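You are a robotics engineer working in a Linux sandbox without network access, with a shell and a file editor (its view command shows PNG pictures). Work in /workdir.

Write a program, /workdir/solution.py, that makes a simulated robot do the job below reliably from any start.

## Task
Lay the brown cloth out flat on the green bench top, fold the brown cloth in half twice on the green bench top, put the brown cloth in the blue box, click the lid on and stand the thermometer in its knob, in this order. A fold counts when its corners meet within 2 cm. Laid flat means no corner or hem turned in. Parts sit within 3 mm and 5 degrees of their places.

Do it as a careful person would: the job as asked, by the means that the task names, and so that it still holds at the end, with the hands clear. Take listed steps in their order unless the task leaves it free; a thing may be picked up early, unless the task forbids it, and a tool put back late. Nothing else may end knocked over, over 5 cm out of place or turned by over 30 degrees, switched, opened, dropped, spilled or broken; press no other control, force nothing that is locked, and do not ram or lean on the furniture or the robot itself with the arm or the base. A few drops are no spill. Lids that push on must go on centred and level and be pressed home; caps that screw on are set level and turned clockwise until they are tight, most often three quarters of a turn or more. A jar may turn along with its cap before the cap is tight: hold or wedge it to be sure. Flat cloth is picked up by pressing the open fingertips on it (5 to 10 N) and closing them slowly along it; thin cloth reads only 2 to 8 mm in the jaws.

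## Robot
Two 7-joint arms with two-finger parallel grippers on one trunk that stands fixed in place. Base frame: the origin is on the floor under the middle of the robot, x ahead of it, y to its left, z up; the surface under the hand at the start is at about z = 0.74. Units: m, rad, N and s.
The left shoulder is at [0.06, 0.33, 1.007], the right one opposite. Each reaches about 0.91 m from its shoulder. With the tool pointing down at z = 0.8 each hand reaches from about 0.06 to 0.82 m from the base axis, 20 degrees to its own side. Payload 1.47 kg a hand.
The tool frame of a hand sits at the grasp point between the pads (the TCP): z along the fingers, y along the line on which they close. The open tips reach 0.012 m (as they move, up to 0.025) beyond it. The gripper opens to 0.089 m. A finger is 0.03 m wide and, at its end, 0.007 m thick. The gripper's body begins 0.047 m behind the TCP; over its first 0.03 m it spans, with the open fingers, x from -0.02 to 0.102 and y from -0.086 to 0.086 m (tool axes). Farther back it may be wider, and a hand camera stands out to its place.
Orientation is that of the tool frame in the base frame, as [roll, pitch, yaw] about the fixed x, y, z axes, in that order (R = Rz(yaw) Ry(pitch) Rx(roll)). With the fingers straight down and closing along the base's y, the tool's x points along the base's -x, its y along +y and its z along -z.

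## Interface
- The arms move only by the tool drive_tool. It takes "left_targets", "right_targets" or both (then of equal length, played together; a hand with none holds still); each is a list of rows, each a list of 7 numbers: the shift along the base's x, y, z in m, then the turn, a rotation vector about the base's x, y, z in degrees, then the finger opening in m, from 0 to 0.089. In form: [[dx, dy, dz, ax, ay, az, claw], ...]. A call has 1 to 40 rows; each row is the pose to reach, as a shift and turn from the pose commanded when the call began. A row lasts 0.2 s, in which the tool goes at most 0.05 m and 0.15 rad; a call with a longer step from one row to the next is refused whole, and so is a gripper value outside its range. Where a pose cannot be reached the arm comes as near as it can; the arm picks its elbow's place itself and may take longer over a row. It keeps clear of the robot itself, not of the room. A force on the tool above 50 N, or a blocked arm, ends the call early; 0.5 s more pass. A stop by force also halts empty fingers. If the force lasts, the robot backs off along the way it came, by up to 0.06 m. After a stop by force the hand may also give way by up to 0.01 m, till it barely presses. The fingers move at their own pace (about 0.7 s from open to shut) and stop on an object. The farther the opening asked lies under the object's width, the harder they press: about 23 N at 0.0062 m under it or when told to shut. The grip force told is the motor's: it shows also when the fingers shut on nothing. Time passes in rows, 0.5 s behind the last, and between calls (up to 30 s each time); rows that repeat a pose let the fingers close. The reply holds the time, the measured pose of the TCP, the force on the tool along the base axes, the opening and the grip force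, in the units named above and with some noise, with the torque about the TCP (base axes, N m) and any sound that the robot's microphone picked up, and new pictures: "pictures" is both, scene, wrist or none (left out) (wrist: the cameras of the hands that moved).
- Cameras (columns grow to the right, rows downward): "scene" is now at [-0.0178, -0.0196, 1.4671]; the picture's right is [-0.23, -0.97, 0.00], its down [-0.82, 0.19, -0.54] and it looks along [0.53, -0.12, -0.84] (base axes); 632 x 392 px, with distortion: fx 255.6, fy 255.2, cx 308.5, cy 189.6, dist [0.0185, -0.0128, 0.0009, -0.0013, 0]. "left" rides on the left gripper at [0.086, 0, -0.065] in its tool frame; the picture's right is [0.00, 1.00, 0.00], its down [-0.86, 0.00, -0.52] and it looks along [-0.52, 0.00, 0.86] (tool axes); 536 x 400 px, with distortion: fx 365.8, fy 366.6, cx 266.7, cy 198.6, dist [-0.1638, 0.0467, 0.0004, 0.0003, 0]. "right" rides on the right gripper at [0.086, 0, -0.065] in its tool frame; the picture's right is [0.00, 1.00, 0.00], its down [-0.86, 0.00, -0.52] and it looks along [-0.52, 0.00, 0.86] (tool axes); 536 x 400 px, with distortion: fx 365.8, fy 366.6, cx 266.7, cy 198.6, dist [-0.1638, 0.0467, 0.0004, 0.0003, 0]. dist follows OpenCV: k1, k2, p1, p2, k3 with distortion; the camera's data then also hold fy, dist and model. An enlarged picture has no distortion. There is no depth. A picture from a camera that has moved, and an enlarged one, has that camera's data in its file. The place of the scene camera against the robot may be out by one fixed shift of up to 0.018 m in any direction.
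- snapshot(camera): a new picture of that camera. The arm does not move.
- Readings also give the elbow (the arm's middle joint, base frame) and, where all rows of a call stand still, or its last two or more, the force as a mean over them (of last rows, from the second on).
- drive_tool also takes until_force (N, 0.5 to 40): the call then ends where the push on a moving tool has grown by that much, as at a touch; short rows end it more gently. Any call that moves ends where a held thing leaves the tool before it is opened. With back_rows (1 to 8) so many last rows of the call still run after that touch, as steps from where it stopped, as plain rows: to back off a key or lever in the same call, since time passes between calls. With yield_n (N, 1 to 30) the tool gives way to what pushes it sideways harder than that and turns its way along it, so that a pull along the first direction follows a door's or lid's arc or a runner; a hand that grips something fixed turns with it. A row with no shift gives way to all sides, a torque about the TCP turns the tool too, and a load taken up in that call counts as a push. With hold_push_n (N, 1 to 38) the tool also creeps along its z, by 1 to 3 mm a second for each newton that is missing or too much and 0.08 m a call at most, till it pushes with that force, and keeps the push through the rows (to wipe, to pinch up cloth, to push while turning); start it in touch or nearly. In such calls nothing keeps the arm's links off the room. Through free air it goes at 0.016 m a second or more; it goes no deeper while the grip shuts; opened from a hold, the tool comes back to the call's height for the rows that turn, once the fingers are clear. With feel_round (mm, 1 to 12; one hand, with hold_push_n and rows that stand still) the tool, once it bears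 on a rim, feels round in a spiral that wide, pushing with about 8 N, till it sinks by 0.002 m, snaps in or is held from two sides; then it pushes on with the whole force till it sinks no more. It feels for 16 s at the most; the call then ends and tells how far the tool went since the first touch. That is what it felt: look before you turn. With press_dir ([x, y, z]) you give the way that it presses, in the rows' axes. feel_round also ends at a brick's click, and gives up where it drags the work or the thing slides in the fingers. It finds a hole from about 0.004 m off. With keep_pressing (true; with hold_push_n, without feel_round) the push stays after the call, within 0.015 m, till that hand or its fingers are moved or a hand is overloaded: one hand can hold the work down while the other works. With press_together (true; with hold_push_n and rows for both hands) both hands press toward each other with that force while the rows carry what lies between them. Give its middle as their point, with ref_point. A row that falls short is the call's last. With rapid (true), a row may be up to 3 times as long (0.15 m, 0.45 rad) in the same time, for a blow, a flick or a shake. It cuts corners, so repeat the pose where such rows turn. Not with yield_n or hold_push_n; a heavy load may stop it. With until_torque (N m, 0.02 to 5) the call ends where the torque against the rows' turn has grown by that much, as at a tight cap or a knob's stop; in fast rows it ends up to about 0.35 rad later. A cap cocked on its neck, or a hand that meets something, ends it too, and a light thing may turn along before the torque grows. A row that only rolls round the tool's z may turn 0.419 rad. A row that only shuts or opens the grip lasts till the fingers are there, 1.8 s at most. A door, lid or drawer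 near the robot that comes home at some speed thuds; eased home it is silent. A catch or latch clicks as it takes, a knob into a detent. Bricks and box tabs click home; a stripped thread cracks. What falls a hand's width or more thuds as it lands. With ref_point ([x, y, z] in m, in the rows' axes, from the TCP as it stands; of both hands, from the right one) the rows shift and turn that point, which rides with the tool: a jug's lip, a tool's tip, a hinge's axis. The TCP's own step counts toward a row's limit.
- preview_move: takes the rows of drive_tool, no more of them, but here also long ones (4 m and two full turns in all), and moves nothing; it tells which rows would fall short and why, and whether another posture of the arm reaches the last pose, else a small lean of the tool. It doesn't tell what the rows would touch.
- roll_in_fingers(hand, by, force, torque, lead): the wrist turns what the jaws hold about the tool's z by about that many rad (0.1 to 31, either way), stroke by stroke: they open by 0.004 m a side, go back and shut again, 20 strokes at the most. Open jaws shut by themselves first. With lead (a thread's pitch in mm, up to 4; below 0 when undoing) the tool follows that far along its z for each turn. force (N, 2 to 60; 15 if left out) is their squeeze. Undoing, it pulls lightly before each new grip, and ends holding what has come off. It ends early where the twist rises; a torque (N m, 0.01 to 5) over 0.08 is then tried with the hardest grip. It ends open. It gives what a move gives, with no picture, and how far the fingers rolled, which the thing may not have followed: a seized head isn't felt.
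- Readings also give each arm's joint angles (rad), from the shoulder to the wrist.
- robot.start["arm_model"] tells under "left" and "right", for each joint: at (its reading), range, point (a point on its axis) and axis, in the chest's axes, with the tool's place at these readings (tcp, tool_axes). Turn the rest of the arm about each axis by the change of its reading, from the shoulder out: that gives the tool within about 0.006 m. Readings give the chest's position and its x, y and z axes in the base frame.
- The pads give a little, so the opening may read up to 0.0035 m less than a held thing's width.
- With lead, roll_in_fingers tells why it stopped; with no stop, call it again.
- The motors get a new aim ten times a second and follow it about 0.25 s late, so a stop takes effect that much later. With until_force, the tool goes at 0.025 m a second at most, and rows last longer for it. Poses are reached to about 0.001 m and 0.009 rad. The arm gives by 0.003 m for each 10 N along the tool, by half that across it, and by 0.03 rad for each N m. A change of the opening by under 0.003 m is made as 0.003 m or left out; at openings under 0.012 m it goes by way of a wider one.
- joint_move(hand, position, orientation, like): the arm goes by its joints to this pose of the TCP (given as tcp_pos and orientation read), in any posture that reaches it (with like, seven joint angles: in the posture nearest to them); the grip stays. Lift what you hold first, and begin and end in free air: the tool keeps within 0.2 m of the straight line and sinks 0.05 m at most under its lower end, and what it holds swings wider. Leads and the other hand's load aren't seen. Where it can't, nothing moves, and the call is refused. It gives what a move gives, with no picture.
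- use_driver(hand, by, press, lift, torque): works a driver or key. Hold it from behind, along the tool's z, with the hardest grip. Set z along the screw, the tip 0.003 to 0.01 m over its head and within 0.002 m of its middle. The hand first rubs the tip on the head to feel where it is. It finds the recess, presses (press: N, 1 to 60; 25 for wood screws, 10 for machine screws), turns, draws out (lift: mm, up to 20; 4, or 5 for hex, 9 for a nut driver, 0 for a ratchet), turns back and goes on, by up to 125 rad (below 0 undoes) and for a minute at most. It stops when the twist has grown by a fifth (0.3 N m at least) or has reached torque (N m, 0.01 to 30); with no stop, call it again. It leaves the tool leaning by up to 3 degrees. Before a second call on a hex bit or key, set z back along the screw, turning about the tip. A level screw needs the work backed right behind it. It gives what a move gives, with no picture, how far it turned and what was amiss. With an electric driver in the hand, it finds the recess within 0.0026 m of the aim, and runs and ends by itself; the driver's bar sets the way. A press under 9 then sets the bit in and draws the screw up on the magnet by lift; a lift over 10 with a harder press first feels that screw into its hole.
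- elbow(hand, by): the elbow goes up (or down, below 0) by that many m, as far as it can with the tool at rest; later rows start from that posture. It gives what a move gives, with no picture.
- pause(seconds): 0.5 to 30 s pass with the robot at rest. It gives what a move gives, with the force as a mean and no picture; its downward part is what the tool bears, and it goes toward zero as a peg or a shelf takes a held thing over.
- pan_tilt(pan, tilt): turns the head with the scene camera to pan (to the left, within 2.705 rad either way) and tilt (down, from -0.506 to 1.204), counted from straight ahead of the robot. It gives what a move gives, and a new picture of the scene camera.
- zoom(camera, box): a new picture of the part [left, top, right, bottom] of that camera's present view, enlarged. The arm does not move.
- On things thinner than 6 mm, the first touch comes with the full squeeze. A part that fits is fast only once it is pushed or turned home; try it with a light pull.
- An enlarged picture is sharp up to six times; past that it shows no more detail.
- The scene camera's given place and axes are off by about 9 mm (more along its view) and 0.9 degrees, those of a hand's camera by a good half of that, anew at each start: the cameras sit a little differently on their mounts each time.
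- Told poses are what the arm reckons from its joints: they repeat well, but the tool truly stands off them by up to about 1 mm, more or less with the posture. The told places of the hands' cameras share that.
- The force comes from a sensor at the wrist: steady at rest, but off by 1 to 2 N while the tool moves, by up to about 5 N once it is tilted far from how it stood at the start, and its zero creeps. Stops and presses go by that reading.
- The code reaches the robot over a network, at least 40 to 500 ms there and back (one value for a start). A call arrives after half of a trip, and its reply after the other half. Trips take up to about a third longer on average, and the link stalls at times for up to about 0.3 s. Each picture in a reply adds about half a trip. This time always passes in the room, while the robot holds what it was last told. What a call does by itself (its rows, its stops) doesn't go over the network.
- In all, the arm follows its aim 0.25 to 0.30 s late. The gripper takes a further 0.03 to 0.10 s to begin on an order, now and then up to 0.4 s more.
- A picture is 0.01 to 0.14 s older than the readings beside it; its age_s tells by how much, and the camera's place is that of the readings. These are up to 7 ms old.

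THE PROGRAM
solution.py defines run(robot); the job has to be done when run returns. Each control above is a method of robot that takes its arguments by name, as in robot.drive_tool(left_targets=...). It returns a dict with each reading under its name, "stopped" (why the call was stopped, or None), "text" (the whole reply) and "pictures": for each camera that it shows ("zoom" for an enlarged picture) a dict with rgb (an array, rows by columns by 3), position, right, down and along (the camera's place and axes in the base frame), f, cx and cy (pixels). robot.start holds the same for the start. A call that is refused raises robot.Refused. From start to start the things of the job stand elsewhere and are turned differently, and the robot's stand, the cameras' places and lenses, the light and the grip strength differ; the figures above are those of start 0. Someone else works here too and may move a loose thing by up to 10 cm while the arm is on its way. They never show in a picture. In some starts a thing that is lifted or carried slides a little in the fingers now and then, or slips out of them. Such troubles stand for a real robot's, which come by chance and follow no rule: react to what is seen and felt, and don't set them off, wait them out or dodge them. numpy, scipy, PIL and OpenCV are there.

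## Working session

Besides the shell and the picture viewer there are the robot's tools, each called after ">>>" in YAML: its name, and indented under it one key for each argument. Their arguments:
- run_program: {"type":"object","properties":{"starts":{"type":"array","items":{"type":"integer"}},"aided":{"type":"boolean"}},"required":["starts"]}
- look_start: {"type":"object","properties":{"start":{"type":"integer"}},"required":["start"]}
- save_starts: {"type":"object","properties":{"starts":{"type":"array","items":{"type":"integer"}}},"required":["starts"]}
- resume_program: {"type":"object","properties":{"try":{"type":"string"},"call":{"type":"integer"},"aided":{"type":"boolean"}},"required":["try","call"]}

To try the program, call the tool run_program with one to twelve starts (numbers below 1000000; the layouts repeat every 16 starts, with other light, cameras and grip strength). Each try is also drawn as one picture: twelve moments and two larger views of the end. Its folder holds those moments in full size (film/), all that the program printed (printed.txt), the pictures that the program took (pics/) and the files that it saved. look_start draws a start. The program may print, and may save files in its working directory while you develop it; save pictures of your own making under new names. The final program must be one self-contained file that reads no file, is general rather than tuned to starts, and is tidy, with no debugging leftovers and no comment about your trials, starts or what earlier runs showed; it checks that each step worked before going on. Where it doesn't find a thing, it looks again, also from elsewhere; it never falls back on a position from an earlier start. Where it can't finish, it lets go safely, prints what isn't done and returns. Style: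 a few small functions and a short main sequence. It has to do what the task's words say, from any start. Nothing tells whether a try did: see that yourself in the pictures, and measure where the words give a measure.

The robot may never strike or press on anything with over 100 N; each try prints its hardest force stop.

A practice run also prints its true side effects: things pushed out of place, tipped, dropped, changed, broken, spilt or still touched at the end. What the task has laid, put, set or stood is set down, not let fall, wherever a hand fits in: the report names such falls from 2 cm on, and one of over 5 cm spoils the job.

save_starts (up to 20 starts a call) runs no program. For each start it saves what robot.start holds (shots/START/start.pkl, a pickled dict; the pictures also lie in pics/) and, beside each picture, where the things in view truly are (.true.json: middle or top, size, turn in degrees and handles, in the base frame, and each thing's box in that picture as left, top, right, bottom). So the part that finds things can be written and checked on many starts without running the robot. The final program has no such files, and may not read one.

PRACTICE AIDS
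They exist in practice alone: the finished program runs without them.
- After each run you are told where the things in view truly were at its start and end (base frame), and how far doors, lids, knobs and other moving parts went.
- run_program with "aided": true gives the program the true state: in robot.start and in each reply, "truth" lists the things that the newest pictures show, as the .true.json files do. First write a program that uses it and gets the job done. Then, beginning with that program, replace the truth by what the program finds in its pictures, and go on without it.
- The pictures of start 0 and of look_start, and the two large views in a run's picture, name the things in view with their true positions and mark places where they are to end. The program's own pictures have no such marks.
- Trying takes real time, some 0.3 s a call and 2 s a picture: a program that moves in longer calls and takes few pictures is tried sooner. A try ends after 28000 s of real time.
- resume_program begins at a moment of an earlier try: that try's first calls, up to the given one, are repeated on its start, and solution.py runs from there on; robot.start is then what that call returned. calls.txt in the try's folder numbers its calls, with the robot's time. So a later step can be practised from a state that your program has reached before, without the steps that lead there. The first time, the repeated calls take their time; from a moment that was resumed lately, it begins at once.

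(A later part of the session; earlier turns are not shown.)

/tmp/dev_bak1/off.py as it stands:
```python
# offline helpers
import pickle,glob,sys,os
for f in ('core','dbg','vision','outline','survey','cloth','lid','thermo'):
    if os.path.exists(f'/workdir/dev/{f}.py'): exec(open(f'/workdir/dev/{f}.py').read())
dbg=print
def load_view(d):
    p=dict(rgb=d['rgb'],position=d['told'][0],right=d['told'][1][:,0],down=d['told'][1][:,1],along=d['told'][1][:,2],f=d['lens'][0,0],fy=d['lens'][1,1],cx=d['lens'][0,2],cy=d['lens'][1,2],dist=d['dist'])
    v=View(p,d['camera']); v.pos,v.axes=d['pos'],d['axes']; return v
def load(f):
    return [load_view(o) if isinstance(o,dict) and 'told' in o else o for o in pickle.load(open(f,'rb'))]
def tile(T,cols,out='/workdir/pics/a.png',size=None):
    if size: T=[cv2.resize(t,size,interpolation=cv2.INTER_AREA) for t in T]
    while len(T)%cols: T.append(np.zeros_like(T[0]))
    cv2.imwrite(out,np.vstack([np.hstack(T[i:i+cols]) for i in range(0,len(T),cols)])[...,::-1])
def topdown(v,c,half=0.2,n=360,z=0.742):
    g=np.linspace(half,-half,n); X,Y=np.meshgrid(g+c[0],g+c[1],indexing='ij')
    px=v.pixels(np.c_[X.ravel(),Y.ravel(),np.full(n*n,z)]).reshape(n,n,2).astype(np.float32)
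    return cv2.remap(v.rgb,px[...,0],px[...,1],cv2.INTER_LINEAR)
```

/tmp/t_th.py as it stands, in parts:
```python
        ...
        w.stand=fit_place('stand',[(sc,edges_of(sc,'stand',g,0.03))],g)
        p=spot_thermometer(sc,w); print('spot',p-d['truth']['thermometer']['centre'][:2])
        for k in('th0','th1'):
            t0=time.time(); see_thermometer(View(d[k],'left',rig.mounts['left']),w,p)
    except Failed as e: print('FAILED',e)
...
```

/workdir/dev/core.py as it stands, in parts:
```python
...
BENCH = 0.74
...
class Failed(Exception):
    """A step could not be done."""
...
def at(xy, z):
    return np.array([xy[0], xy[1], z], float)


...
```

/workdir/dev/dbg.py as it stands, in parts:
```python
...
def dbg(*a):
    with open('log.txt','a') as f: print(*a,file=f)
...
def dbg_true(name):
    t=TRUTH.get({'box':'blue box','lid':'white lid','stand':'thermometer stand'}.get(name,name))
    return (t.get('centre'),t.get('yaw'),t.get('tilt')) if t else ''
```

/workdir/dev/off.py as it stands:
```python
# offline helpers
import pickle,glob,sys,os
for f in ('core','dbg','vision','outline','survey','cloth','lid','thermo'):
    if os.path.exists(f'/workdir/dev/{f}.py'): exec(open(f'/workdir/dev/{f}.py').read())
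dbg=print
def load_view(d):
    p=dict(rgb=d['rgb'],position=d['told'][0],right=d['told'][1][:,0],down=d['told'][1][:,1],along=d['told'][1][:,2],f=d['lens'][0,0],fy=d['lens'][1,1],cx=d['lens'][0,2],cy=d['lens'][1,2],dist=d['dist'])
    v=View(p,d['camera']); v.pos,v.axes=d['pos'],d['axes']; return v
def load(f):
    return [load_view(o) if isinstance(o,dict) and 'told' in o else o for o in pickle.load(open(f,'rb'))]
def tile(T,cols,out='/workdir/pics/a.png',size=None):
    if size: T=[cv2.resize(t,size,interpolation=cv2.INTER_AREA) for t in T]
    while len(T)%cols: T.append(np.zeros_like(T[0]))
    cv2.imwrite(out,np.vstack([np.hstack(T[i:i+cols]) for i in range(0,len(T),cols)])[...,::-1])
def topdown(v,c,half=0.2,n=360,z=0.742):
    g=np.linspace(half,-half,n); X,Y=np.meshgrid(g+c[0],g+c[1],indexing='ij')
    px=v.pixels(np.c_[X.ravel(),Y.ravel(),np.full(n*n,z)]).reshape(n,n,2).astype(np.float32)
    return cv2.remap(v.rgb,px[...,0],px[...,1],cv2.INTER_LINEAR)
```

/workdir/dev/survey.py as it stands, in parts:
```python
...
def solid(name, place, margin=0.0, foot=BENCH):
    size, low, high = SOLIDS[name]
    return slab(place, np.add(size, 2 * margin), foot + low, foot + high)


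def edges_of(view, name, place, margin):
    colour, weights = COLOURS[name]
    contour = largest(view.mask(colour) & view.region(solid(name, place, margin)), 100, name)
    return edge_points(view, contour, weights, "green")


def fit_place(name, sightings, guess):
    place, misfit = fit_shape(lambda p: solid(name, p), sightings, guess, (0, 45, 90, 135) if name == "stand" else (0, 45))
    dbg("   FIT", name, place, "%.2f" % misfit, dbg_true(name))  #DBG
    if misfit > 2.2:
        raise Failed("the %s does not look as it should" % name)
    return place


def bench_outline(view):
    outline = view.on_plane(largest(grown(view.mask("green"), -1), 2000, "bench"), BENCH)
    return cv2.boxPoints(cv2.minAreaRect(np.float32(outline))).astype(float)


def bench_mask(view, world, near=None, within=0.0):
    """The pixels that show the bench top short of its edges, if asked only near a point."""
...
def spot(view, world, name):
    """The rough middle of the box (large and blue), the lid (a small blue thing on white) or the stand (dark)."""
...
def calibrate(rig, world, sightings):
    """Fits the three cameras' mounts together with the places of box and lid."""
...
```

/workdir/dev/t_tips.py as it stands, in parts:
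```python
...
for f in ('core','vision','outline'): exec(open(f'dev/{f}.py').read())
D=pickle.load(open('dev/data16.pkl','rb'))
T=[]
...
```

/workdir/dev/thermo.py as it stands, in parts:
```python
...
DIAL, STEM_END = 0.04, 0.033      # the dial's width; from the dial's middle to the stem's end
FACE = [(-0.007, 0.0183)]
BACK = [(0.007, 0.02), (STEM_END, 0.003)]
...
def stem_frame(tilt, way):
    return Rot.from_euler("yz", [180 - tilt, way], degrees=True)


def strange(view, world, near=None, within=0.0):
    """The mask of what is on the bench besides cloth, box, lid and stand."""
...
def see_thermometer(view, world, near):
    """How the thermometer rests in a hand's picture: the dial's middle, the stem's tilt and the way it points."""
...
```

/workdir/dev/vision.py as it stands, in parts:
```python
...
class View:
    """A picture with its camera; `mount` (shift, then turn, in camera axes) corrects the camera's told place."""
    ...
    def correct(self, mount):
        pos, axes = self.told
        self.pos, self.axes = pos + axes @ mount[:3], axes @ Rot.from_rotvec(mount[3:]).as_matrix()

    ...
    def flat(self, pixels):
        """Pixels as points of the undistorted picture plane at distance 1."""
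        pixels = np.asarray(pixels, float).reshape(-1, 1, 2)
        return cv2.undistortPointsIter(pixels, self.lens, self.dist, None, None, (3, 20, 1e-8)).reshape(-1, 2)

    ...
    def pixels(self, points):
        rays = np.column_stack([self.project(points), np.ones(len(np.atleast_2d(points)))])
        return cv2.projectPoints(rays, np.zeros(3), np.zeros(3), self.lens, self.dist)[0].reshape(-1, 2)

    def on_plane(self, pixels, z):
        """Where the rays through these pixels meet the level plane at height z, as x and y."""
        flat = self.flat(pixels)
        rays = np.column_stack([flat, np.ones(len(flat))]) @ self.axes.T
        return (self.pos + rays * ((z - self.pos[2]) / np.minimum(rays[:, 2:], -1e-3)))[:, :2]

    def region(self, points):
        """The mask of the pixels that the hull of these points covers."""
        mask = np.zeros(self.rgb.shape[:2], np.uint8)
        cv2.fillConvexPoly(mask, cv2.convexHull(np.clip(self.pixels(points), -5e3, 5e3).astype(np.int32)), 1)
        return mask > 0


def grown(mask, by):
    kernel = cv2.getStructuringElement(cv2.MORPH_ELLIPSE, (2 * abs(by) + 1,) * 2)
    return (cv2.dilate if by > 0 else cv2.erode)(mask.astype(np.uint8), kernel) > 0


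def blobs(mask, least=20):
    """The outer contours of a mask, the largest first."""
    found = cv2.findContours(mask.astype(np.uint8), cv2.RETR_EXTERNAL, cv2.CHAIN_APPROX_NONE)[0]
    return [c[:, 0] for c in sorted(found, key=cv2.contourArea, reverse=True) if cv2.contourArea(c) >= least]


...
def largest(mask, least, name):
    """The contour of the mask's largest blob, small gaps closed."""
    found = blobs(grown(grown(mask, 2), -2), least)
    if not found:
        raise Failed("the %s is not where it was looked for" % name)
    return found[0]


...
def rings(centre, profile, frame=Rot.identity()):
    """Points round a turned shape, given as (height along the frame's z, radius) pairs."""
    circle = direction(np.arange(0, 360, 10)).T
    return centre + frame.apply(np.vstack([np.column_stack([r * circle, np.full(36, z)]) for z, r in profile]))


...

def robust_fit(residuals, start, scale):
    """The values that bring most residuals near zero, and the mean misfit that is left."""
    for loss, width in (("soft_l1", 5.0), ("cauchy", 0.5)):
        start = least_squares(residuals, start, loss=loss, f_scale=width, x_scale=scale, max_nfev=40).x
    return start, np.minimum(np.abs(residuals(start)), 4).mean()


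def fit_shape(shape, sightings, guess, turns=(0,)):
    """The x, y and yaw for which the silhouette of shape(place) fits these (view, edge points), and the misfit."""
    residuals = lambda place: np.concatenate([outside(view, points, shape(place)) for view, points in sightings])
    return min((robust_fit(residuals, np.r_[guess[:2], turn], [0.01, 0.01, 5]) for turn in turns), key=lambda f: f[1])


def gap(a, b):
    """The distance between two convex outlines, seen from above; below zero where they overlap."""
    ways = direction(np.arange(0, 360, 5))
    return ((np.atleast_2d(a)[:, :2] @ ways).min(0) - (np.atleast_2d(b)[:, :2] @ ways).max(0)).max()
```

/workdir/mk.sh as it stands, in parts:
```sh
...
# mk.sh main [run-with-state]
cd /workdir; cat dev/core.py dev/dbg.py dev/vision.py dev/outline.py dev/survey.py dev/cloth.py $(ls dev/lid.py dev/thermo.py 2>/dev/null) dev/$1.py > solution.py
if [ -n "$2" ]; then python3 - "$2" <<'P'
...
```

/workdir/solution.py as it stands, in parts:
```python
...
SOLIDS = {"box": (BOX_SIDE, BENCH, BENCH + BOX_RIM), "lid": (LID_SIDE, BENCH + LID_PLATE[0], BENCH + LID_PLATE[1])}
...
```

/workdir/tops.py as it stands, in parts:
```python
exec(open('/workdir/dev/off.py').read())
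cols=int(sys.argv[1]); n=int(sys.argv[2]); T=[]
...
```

View /workdir/pics/a.png

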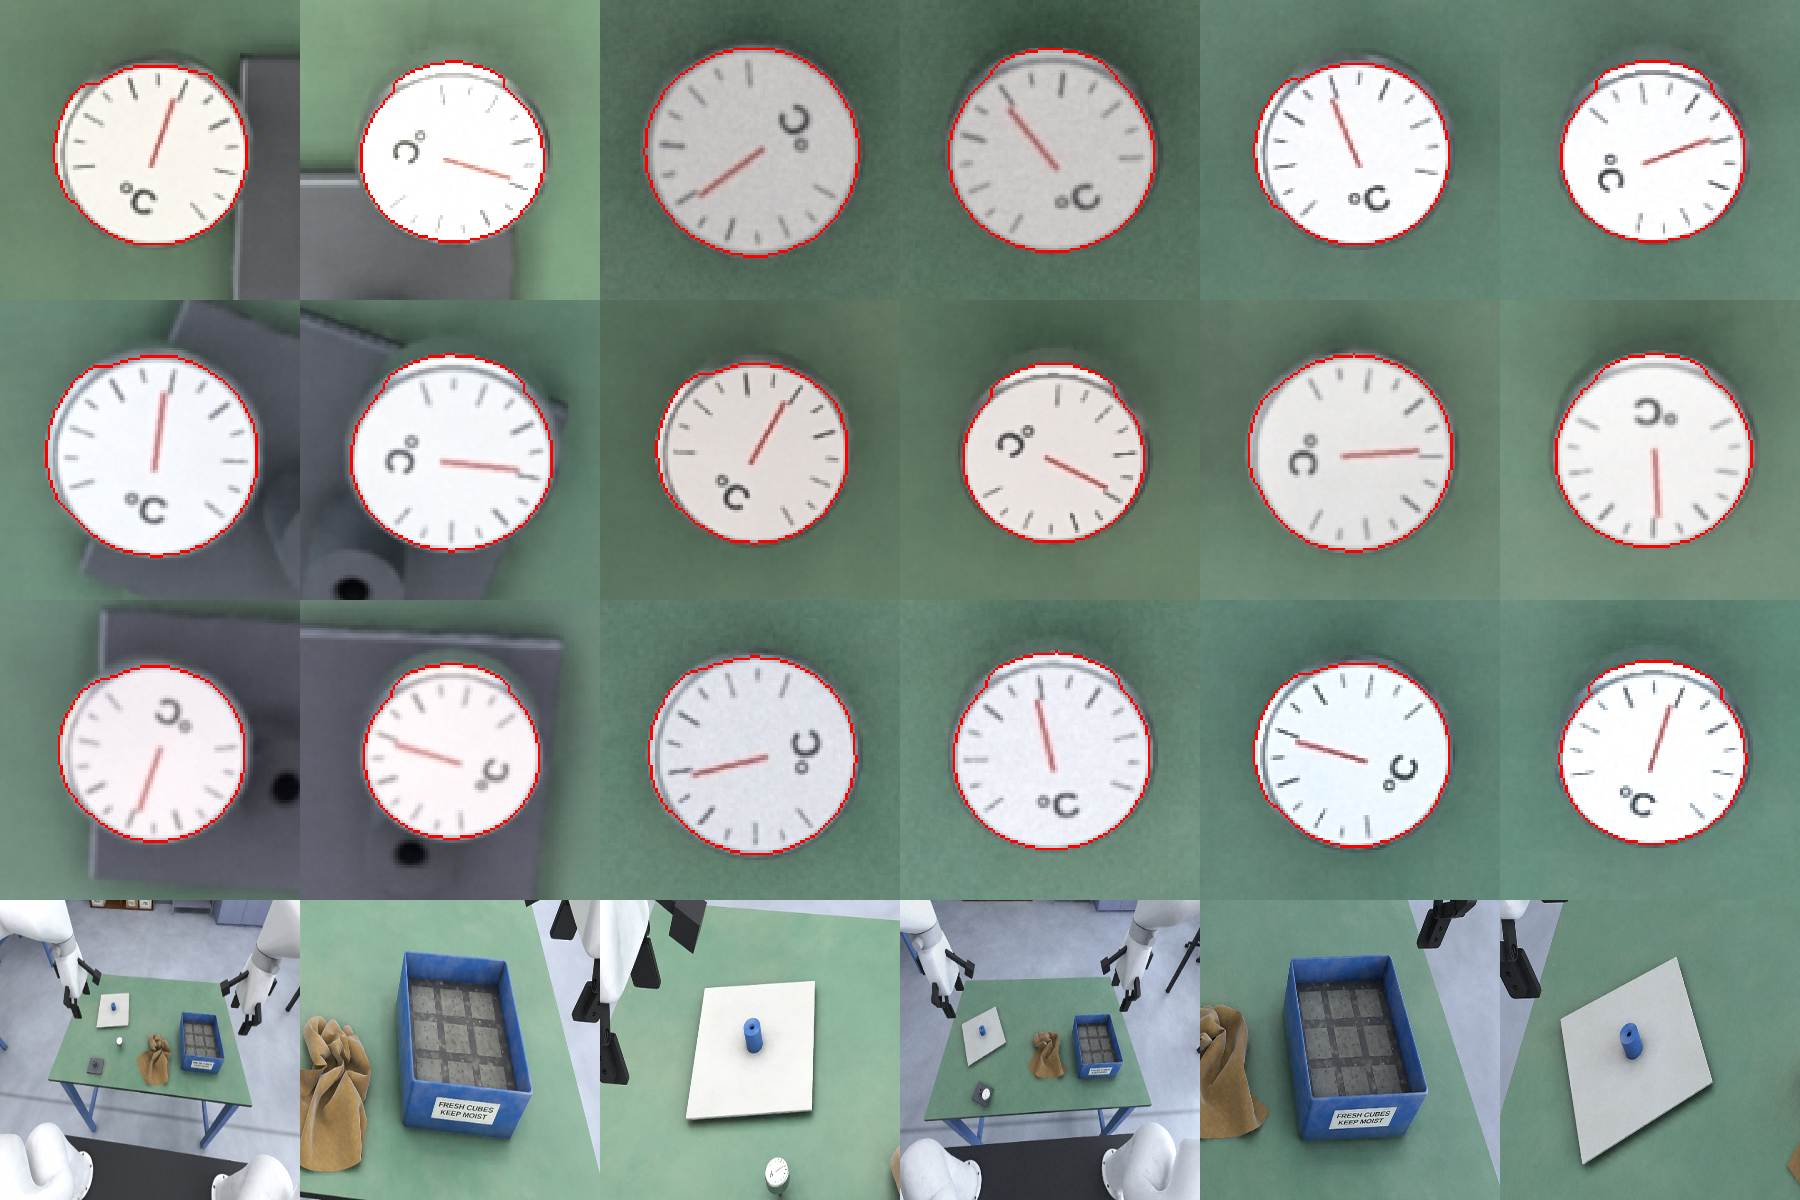

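```bash
cd /workdir && sed -i 's/FACE = \[(-0.007, 0.0183)\]/FACE = [(-0.0065, 0.0194)]/' dev/thermo.py && sed -i 's/    if misfit > 2.2:/    if misfit > 3.0:/' dev/survey.py && sed -i "s/p=spot_thermometer(sc,w); print('spot',p-d\['truth'\]\['thermometer'\]\['centre'\]\[:2\])/p=spot_thermometer(sc,w); q=np.array(d['truth']['thermometer']['centre'][:2]); print('spot',p-q); p=p if np.linalg.norm(p-q)<0.03 else q/" /tmp/t_th.py && python3 /tmp/t_th.py
```

```text
== 0
stand [-0.0015 -0.0004]    FIT stand [ 0.3291  0.2267 90.3984] 0.39 ([0.33, 0.225, 0.758], -90.0, 0)
spot [0.0057 0.0031]
   TH [0.3119 0.1596 0.773 ] 0 -4 [(0, 0.89), (57, 1.86), (90, 2.89), (180, 2.62)] ([0.311, 0.16, 0.76], 68.0, 0)
   TH [0.3116 0.1666 0.7606] 57 78 [(0, 1.08), (57, 0.85), (90, 2.33), (180, 2.63), (180, 2.34)] ([0.311, 0.16, 0.76], 68.0, 0)
== 1
stand [-0.0028 -0.0022]    FIT stand [ 0.3836  0.3724 85.9891] 0.21 ([0.386, 0.375, 0.758], -94.0, 0)
spot [-0.0099 -0.0054]
   TH [0.4324 0.2805 0.747 ] 180 1 [(57, 2.11), (90, 2.5), (180, 0.53)] ([0.434, 0.282, 0.76], -84.0, 180)
   TH [0.4344 0.2794 0.747 ] 180 0 [(57, 2.3), (90, 2.36), (180, 0.53)] ([0.434, 0.282, 0.76], -84.0, 180)
== 2
stand [-0.0043 -0.0027]    FIT stand [ 0.4274  0.3722 90.382 ] 0.12 ([0.43, 0.375, 0.758], -90.0, 0)
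spot [0.1536 0.3477]
   TH [0.5407 0.2388 0.773 ] 0 -8 [(0, 0.49), (57, 2.39), (90, 2.93), (180, 2.84)] ([0.541, 0.241, 0.76], -147.0, 0)
   TH [0.5424 0.2387 0.773 ] 0 9 [(0, 1.02), (57, 1.2), (90, 2.41), (180, 2.7)] ([0.541, 0.241, 0.76], -147.0, 0)
== 3
stand [-0.0017  0.0009]    FIT stand [ 0.3783  0.378  89.8125] 0.27 ([0.38, 0.375, 0.758], -90.0, 0)
spot [0.007  0.0054]
   TH [0.4205 0.2173 0.773 ] 0 -3 [(0, 0.88), (57, 2.15), (90, 2.82), (180, 2.77)] ([0.421, 0.217, 0.76], 108.0, 0)
   TH [0.4218 0.2164 0.773 ] 0 14 [(0, 1.06), (57, 1.19), (90, 2.51), (180, 2.64)] ([0.421, 0.217, 0.76], 108.0, 0)
== 4
stand [-0.0027 -0.002 ]    FIT stand [ 0.3215  0.3191 68.9143] 0.27 ([0.324, 0.321, 0.758], -111.0, 0)
spot [0.0096 0.0074]
   TH [0.3026 0.2826 0.781 ] 0 2 [(0, 1.77), (0, 0.72), (57, 2.49), (57, 1.8), (90, 2.89), (90, 2.75), (180, 2.82), (180, 2.58)] ([0.302, 0.284, 0.768], 79.0, 0)
   TH [0.3024 0.2908 0.7686] 57 117 [(0, 1.97), (0, 1.09), (57, 1.57), (57, 0.63), (90, 2.37), (90, 2.07), (180, 2.56), (180, 2.38)] ([0.302, 0.284, 0.768], 79.0, 0)
== 5
stand [-0.0027 -0.0004]    FIT stand [ 0.3067  0.2193 85.2432] 0.42 ([0.309, 0.218, 0.758], -95.0, 0)
spot [-0.0076 -0.0022]
   TH [0.3238 0.1132 0.747 ] 180 0 [(57, 2.14), (90, 2.38), (180, 0.41)] ([0.325, 0.114, 0.76], 130.0, 180)
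   TH [0.3242 0.1135 0.747 ] 180 12 [(0, 2.61), (57, 2.22), (90, 2.32), (180, 0.61)] ([0.325, 0.114, 0.76], 130.0, 180)
== 6
stand [-0.0013 -0.0001]    FIT stand [ 0.3793  0.3744 90.1571] 0.31 ([0.38, 0.375, 0.758], -90.0, 0)
spot [0.0089 0.0068]
   TH [0.4922 0.3066 0.773 ] 0 0 [(0, 0.68), (57, 1.93), (90, 2.8), (180, 2.87)] ([0.492, 0.308, 0.76], 58.0, 0)
   TH [0.4925 0.3134 0.7606] 57 81 [(0, 1.05), (57, 0.86), (90, 2.44), (180, 2.66)] ([0.492, 0.308, 0.76], 58.0, 0)
== 7
stand [-0.0037 -0.0009]    FIT stand [ 0.3397  0.3766 98.8581] 0.39 ([0.341, 0.375, 0.758], -81.0, 0)
spot [-0.007  -0.0044]
   TH [0.2901 0.2898 0.747 ] 180 0 [(57, 2.11), (90, 2.26), (180, 0.49)] ([0.291, 0.289, 0.76], -15.0, 180)
   TH [0.2913 0.2889 0.747 ] 180 6 [(57, 1.95), (90, 2.27), (180, 0.77)] ([0.291, 0.289, 0.76], -15.0, 180)
== 8
stand [-0.0026 -0.0009]    FIT stand [ 0.2778  0.3746 90.2396] 0.23 ([0.28, 0.375, 0.758], -90.0, 0)
spot [0.0052 0.0082]
   TH [0.2985 0.4655 0.773 ] 0 1 [(0, 0.56), (57, 2.24), (90, 2.98), (180, 2.91)] ([0.298, 0.465, 0.76], 0.0, 0)
   TH [0.2982 0.4663 0.773 ] 0 9 [(0, 0.88), (57, 1.03), (90, 2.45), (180, 2.71)] ([0.298, 0.465, 0.76], 0.0, 0)
== 9
stand [-0.0054 -0.0024]    FIT stand [ 0.367   0.4141 86.7264] 0.54 ([0.372, 0.415, 0.758], -94.0, 0)
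spot [0.0085 0.0094]
   TH [0.3615 0.3854 0.781 ] 0 -9 [(0, 1.32), (0, 0.8), (57, 1.81), (57, 1.2), (90, 2.8), (90, 2.43), (180, 2.67), (180, 2.41)] ([0.362, 0.386, 0.768], -112.0, 0)
   TH [0.3614 0.3928 0.7686] 57 122 [(0, 1.46), (0, 0.96), (57, 1.15), (57, 0.67), (90, 2.39), (90, 1.9), (180, 2.41), (180, 2.23)] ([0.362, 0.386, 0.768], -112.0, 0)
== 10
stand [-0.001  -0.0014]    FIT stand [ 0.3791  0.3749 89.594 ] 0.19 ([0.38, 0.375, 0.758], -90.0, 0)
spot [0.0087 0.0085]
   TH [0.4433 0.468  0.773 ] 0 -4 [(0, 0.78), (57, 2.26), (90, 2.91), (180, 2.83)] ([0.445, 0.469, 0.76], -170.0, 0)
   TH [0.4451 0.4725 0.7606] 57 94 [(0, 1.11), (57, 1.01), (90, 2.51), (180, 2.65)] ([0.445, 0.469, 0.76], -170.0, 0)
== 11
stand [-0.0042 -0.002 ]    FIT stand [ 0.4262  0.324  90.2409] 0.27 ([0.43, 0.325, 0.758], -90.0, 0)
spot [0.0071 0.0024]
   TH [0.4287 0.1787 0.773 ] 0 8 [(0, 0.88), (57, 2.12), (90, 2.86), (180, 2.85)] ([0.431, 0.18, 0.76], 160.0, 0)
   TH [0.4295 0.185  0.7606] 57 102 [(0, 1.05), (57, 0.97), (90, 2.43), (180, 2.6)] ([0.431, 0.18, 0.76], 160.0, 0)
== 12
stand [-0.0012  0.0003]    FIT stand [ 0.4294  0.376  89.2884] 0.27 ([0.43, 0.375, 0.758], -90.0, 0)
spot [0.0093 0.0121]
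   TH [0.4779 0.4627 0.773 ] 0 2 [(0, 0.67), (57, 2.04), (90, 2.93), (180, 2.79)] ([0.478, 0.463, 0.76], 168.0, 0)
   TH [0.4792 0.4689 0.7606] 57 96 [(0, 1.08), (57, 0.75), (90, 2.37), (180, 2.63)] ([0.478, 0.463, 0.76], 168.0, 0)
== 13
stand [-0.0028 -0.0042]    FIT stand [ 0.2784  0.3225 90.2549] 0.13 ([0.28, 0.325, 0.758], -90.0, 0)
spot [0.004  0.0027]
   TH [0.2539 0.1749 0.773 ] 0 -1 [(0, 0.67), (57, 2.32), (90, 2.93), (180, 2.8)] ([0.254, 0.176, 0.76], -153.0, 0)
   TH [0.2535 0.182  0.7606] 57 89 [(0, 1.05), (57, 1.0), (90, 2.4), (180, 2.71)] ([0.254, 0.176, 0.76], -153.0, 0)
== 14
stand [-0.0042 -0.0004]    FIT stand [ 0.3276  0.328  89.2332] 0.41 ([0.33, 0.325, 0.758], -90.0, 0)
spot [0.0049 0.0093]
   TH [0.3656 0.4723 0.773 ] 0 -1 [(0, 0.8), (57, 2.48), (90, 3.09), (180, 3.09)] ([0.366, 0.473, 0.76], -21.0, 0)
   TH [0.3651 0.4732 0.773 ] 0 -25 [(0, 1.17), (57, 1.5), (90, 2.55), (180, 2.74)] ([0.366, 0.473, 0.76], -21.0, 0)
== 15
stand [-0.0019 -0.0006]    FIT stand [ 0.3805  0.2831 87.0988] 1.04 ([0.382, 0.283, 0.758], -93.0, 0)
spot [ 0.5968 -0.8719]
   TH [0.335  0.3401 0.7606] 57 139 [(0, 2.62), (57, 1.61), (90, 1.67), (180, 1.95)] ([0.334, 0.334, 0.752], 69.0, 57)
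   TH [0.3297 0.3436 0.7606] 57 277 [(0, 2.64), (57, 1.75), (90, 1.89), (180, 3.04)] ([0.334, 0.334, 0.752], 69.0, 57)
0.20065855979919434
```

```bash
cd /workdir && cat > /tmp/t_th3.py <<'E'
exec(open('/workdir/dev/off.py').read())
D=pickle.load(open('dev/data16.pkl','rb')); T=[]
for s in (15,):
    d=D[s]; TRUTH.update(d['truth'])
    w=SimpleNamespace(); sc=View(d['scene'],'scene'); w.bench=bench_outline(sc); S=[]
    for name,k in (('lid','zlid'),('box','zbox')):
        g=spot(sc,w,name); v=View(d[k],'scene'); p=edges_of(v,name,g,0.08); setattr(w,name,fit_place(name,[(v,p)],g)); S.append((name,v,p))
        for i in range(3):
            v=View(d[name+str(i)],'left' if name=='lid' else 'right'); S.append((name,v,edges_of(v,name,getattr(w,name),0.05)))
    rig=SimpleNamespace(mounts={c:np.zeros(6) for c in('left','right','scene')})
    calibrate(rig,w,S); sc.correct(rig.mounts['scene']); w.bench=bench_outline(sc)
    g=spot(sc,w,'stand');w.stand=fit_place('stand',[(sc,edges_of(sc,'stand',g,0.03))],g)
    q=np.array(d['truth']['thermometer']['centre'])
    im=sc.rgb.copy(); im[strange(sc,w)]=(255,0,0); T.append(cv2.resize(im,(800,600)))
    for k,c in(('zth','scene'),('th0','left'),('th1','left')):
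        v=View(d[k],c,rig.mounts[c]); m=strange(v,w,q[:2],0.07); im=v.rgb.copy()
        for cc in blobs(m): im[cc[:,1],cc[:,0]]=(255,0,0)
        try:
            b=see_thermometer(v,w,q[:2])
            for p in v.pixels(rings(b.middle,RESTS[b.tilt][1],stem_frame(b.tilt,b.way))).astype(int): im[p[1],p[0]]=(255,255,0)
        except Failed as e: print(e)
        x,y=v.pixels(q)[0].astype(int); T.append(cv2.resize(im[max(y-90,0):y+90,x-120:x+120],(800,600),interpolation=cv2.INTER_NEAREST))
tile(T,2)
E
python3 /tmp/t_th3.py
```

```text
   FIT lid [  0.6584   0.2362 -24.4166] 1.93 ([0.672, 0.248, 0.76], 156.0, 0)
   FIT box [ 0.5092 -0.3832 90.0098] 1.29 ([0.52, -0.375, 0.791], -90.0, 0)
calibrated [np.float64(0.25), np.float64(0.1), np.float64(0.23), np.float64(0.18), np.float64(0.28), np.float64(0.17), np.float64(0.09), np.float64(0.13)] [  0.519   -0.3753  89.7357   0.6734   0.2472 -24.5943]
   FIT stand [ 0.3805  0.2831 87.0988] 1.04 ([0.382, 0.283, 0.758], -93.0, 0)
   TH [0.3324 0.3446 0.7606] 57 269 [(0, 2.72), (57, 1.89), (90, 1.99), (180, 2.6)] ([0.334, 0.334, 0.752], 69.0, 57)
   TH [0.335  0.3401 0.7606] 57 139 [(0, 2.62), (57, 1.61), (90, 1.67), (180, 1.95)] ([0.334, 0.334, 0.752], 69.0, 57)
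   TH [0.3297 0.3436 0.7606] 57 277 [(0, 2.64), (57, 1.75), (90, 1.89), (180, 3.04)] ([0.334, 0.334, 0.752], 69.0, 57)
```

View /workdir/pics/a.png

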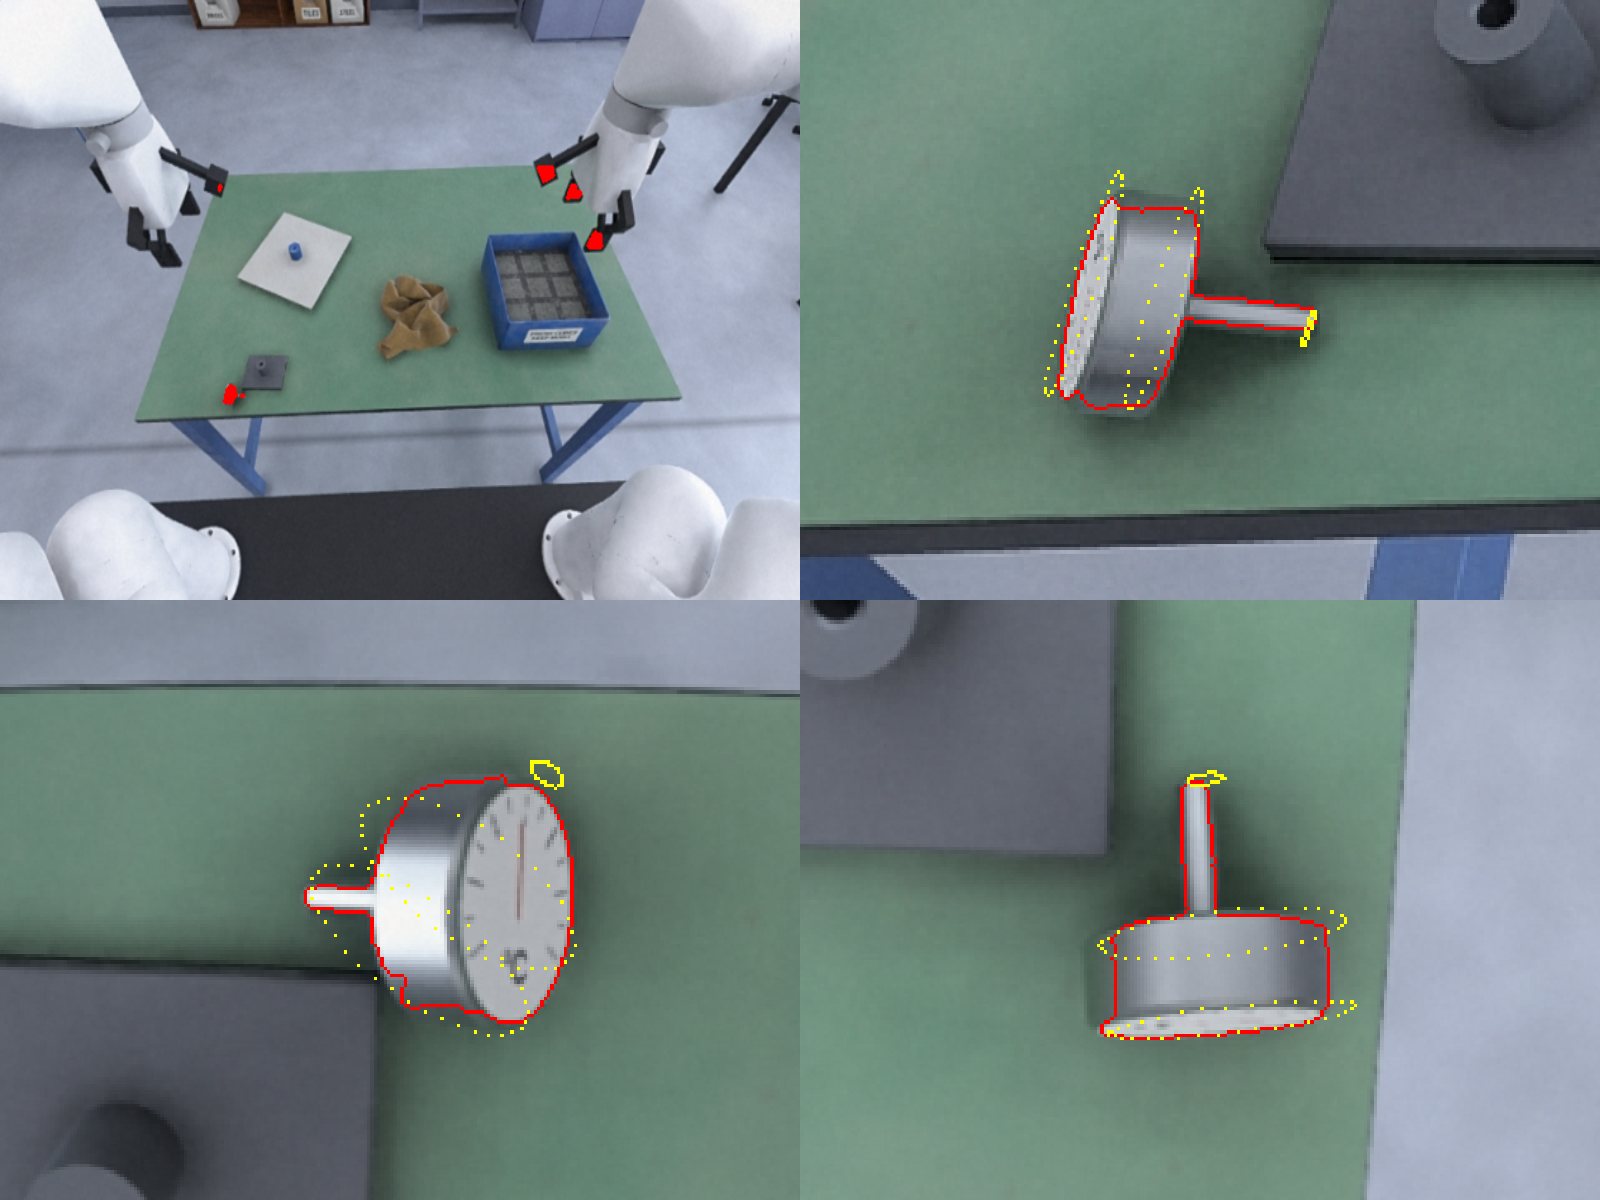

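```bash
cd /workdir && python3 - <<'E'
s=open('dev/vision.py').read()
s=s.replace('''def robust_fit(residuals, start, scale):
    """The values that bring most residuals near zero, and the mean misfit that is left."""
    for loss, width in (("soft_l1", 5.0), ("cauchy", 0.5)):''','''def robust_fit(residuals, start, scale, noise=0.5):
    """The values that bring most residuals near zero, and the mean misfit that is left."""
    for loss, width in (("soft_l1", 5.0), ("cauchy", noise)):''')
s=s.replace("def fit_shape(shape, sightings, guess, turns=(0,)):","def fit_shape(shape, sightings, guess, turns=(0,), noise=0.5):")
s=s.replace("    return min((robust_fit(residuals, np.r_[guess[:2], turn], [0.01, 0.01, 5]) for turn in turns), key=lambda f: f[1])",
"    fits = [robust_fit(residuals, np.r_[guess[:2], turn], [0.01, 0.01, 5], noise) for turn in turns]\n    return min(fits, key=lambda fit: fit[1])")
open('dev/vision.py','w').write(s)
E
cat > dev/thermo.py <<'E'

# ------------------------------------------------------------------ the thermometer

DIAL, STEM_END = 0.04, 0.033      # the dial's width; from the dial's middle to the stem's end
FACE = [(-0.0065, 0.0194)]
BACK = [(0.0065, 0.02), (STEM_END, 0.002)]
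FLANK = [(-0.007, 0.0188), (0.007, 0.018), (STEM_END, 0.002)]     # its sides mirror the bench and look narrower
# For each tilt of the stem from straight down in which it can rest: the height of the dial's middle, and what shows.
RESTS = {0: (STEM_END, FACE), 57: (0.0206, FLANK), 90: (0.02, FLANK), 180: (0.007, BACK)}


def stem_frame(tilt, way):
    return Rot.from_euler("yz", [180 - tilt, way], degrees=True)


def strange(view, world, near=None, within=0.0):
    """The mask of what is on the bench besides cloth, box, lid and stand."""
    stand = np.vstack([solid("stand", world.stand, 0.004), rings(at(world.stand, BENCH), [(0.036, 0.016)])])
    mask = bench_mask(view, world, near, within) & ~view.mask("green") & ~grown(view.mask("brown"), 2)
    for points, bright in ((stand, view.mask("white")), (solid("box", world.box, 0.012), False),
                           (solid("lid", world.lid, 0.006), False)):
        if near is None or gap(points, near) < within + 0.05:
            mask &= ~view.region(points) | bright
    return grown(grown(mask & (view.bright > 0.45), -1), 1)


def spot_thermometer(scene, world):
    for contour in blobs(strange(scene, world), 12):
        middle, radius = cv2.minEnclosingCircle(np.float32(scene.on_plane(contour, BENCH + 0.025)))
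        if 0.012 < radius < 0.05:
            return np.array(middle)
    raise Failed("the thermometer is not in view")


def hull_points(view, mask):
    hull = cv2.convexHull(largest(mask, 400, "thermometer"))
    return view.flat(blobs(cv2.fillConvexPoly(np.zeros(mask.shape, np.uint8), hull, 1))[0][::3])


def see_thermometer(views, world, near, tilts=RESTS):
    """How the thermometer rests in a hand's pictures: the dial's middle, the stem's tilt and the way it points."""
    masks = [strange(view, world, near, 0.07) for view in views]
    whites = [grown(grown(mask & view.mask("white"), -2), 2) for view, mask in zip(views, masks)]
    fits = []
    for tilt in (t for t in tilts if t or all(blobs(white, 400) for white in whites)):
        height, profile = RESTS[tilt]
        sightings = [(view, hull_points(view, mask)) for view, mask in zip(views, masks if tilt else whites)]
        guess = views[0].on_plane(largest(masks[0], 400, "thermometer"), BENCH + height).mean(0)
        for foot in [BENCH] + [BENCH + SOLIDS["stand"][2]] * bool(gap(guess, solid("stand", world.stand)) < 0.01):
            place, misfit = fit_shape(lambda p: rings(at(p, foot + height), profile, stem_frame(tilt, p[2])),
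                                      sightings, guess, range(0, 360, 45 if tilt % 180 else 360), noise=2.0)
            fits.append(SimpleNamespace(middle=at(place, foot + height), tilt=tilt, way=place[2], misfit=misfit))
    best = min(fits, key=lambda fit: fit.misfit, default=None)
    if best: dbg("   TH", best.middle, best.tilt, int(best.way), [(f.tilt, round(float(f.misfit), 2)) for f in fits], dbg_true("thermometer"))  #DBG
    if not best or best.misfit > 2.6:
        raise Failed("the thermometer does not look as it should")
    return best
E
sed -i "s/        for k in('th0','th1'):/        V=[View(d[k],'left',rig.mounts['left']) for k in('th0','th1')]\n        for k in(V,):/; s/see_thermometer(View(d\[k\],'left',rig.mounts\['left'\]),w,p)/see_thermometer(k,w,p)/" /tmp/t_th.py; python3 /tmp/t_th.py | grep -v stand
```

```text
== 0
spot [0.0057 0.0031]
   TH [0.3119 0.1596 0.773 ] 0 0 [(0, 1.0), (57, 2.96), (90, 2.95), (180, 3.2)] ([0.311, 0.16, 0.76], 68.0, 0)
== 1
spot [-0.0099 -0.0054]
   TH [0.4334 0.2801 0.747 ] 180 3 [(57, 2.03), (90, 2.55), (180, 1.16)] ([0.434, 0.282, 0.76], -84.0, 180)
== 2
spot [0.0106 0.0044]
   TH [0.5413 0.2387 0.773 ] 0 -2 [(0, 1.33), (57, 3.0), (90, 3.02), (180, 3.25)] ([0.541, 0.241, 0.76], -147.0, 0)
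== 3
spot [0.007  0.0054]
   TH [0.4211 0.2167 0.773 ] 0 0 [(0, 1.35), (57, 2.77), (90, 2.98), (180, 3.11)] ([0.421, 0.217, 0.76], 108.0, 0)
== 4
spot [0.0096 0.0074]
   TH [0.3024 0.2829 0.781 ] 0 0 [(0, 2.46), (0, 1.01), (57, 3.25), (57, 3.1), (90, 3.12), (90, 2.98), (180, 3.4), (180, 3.3)] ([0.302, 0.284, 0.768], 79.0, 0)
== 5
spot [-0.0076 -0.0022]
   TH [0.324  0.1134 0.747 ] 180 0 [(57, 1.78), (90, 2.52), (180, 0.54)] ([0.325, 0.114, 0.76], 130.0, 180)
== 6
spot [0.0089 0.0068]
   TH [0.4925 0.3065 0.773 ] 0 -2 [(0, 0.95), (57, 2.98), (90, 2.92), (180, 3.2)] ([0.492, 0.308, 0.76], 58.0, 0)
== 7
spot [-0.007  -0.0044]
   TH [0.2907 0.2893 0.747 ] 180 -1 [(57, 1.79), (90, 2.5), (180, 1.08)] ([0.291, 0.289, 0.76], -15.0, 180)
== 8
spot [0.0052 0.0082]
   TH [0.2984 0.4658 0.773 ] 0 1 [(0, 0.81), (57, 3.02), (90, 2.95), (180, 3.21)] ([0.298, 0.465, 0.76], 0.0, 0)
== 9
spot [0.0085 0.0094]
   TH [0.3614 0.3856 0.781 ] 0 -9 [(0, 2.17), (0, 0.98), (57, 3.05), (57, 2.92), (90, 3.01), (90, 2.86), (180, 3.2), (180, 3.02)] ([0.362, 0.386, 0.768], -112.0, 0)
== 10
spot [0.0087 0.0085]
   TH [0.4444 0.4674 0.773 ] 0 4 [(0, 1.99), (57, 2.86), (90, 3.08), (180, 2.99)] ([0.445, 0.469, 0.76], -170.0, 0)
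== 11
spot [0.0071 0.0024]
   TH [0.4291 0.1785 0.773 ] 0 5 [(0, 1.14), (57, 2.92), (90, 2.91), (180, 3.24)] ([0.431, 0.18, 0.76], 160.0, 0)
== 12
spot [0.0093 0.0121]
   TH [0.4785 0.4626 0.773 ] 0 2 [(0, 1.23), (57, 2.9), (90, 2.91), (180, 3.16)] ([0.478, 0.463, 0.76], 168.0, 0)
== 13
spot [0.004  0.0027]
   TH [0.2538 0.175  0.773 ] 0 3 [(0, 0.92), (57, 3.09), (90, 3.0), (180, 3.26)] ([0.254, 0.176, 0.76], -153.0, 0)
== 14
spot [0.0049 0.0093]
   TH [0.3654 0.4725 0.773 ] 0 1 [(0, 1.07), (57, 3.03), (90, 3.03), (180, 3.28)] ([0.366, 0.473, 0.76], -21.0, 0)
== 15
spot [-0.0058  0.0089]
   TH [0.3315 0.3452 0.7606] 57 277 [(0, 3.17), (57, 0.9), (90, 2.02), (180, 2.54)] ([0.334, 0.334, 0.752], 69.0, 57)
0.40517282485961914
```

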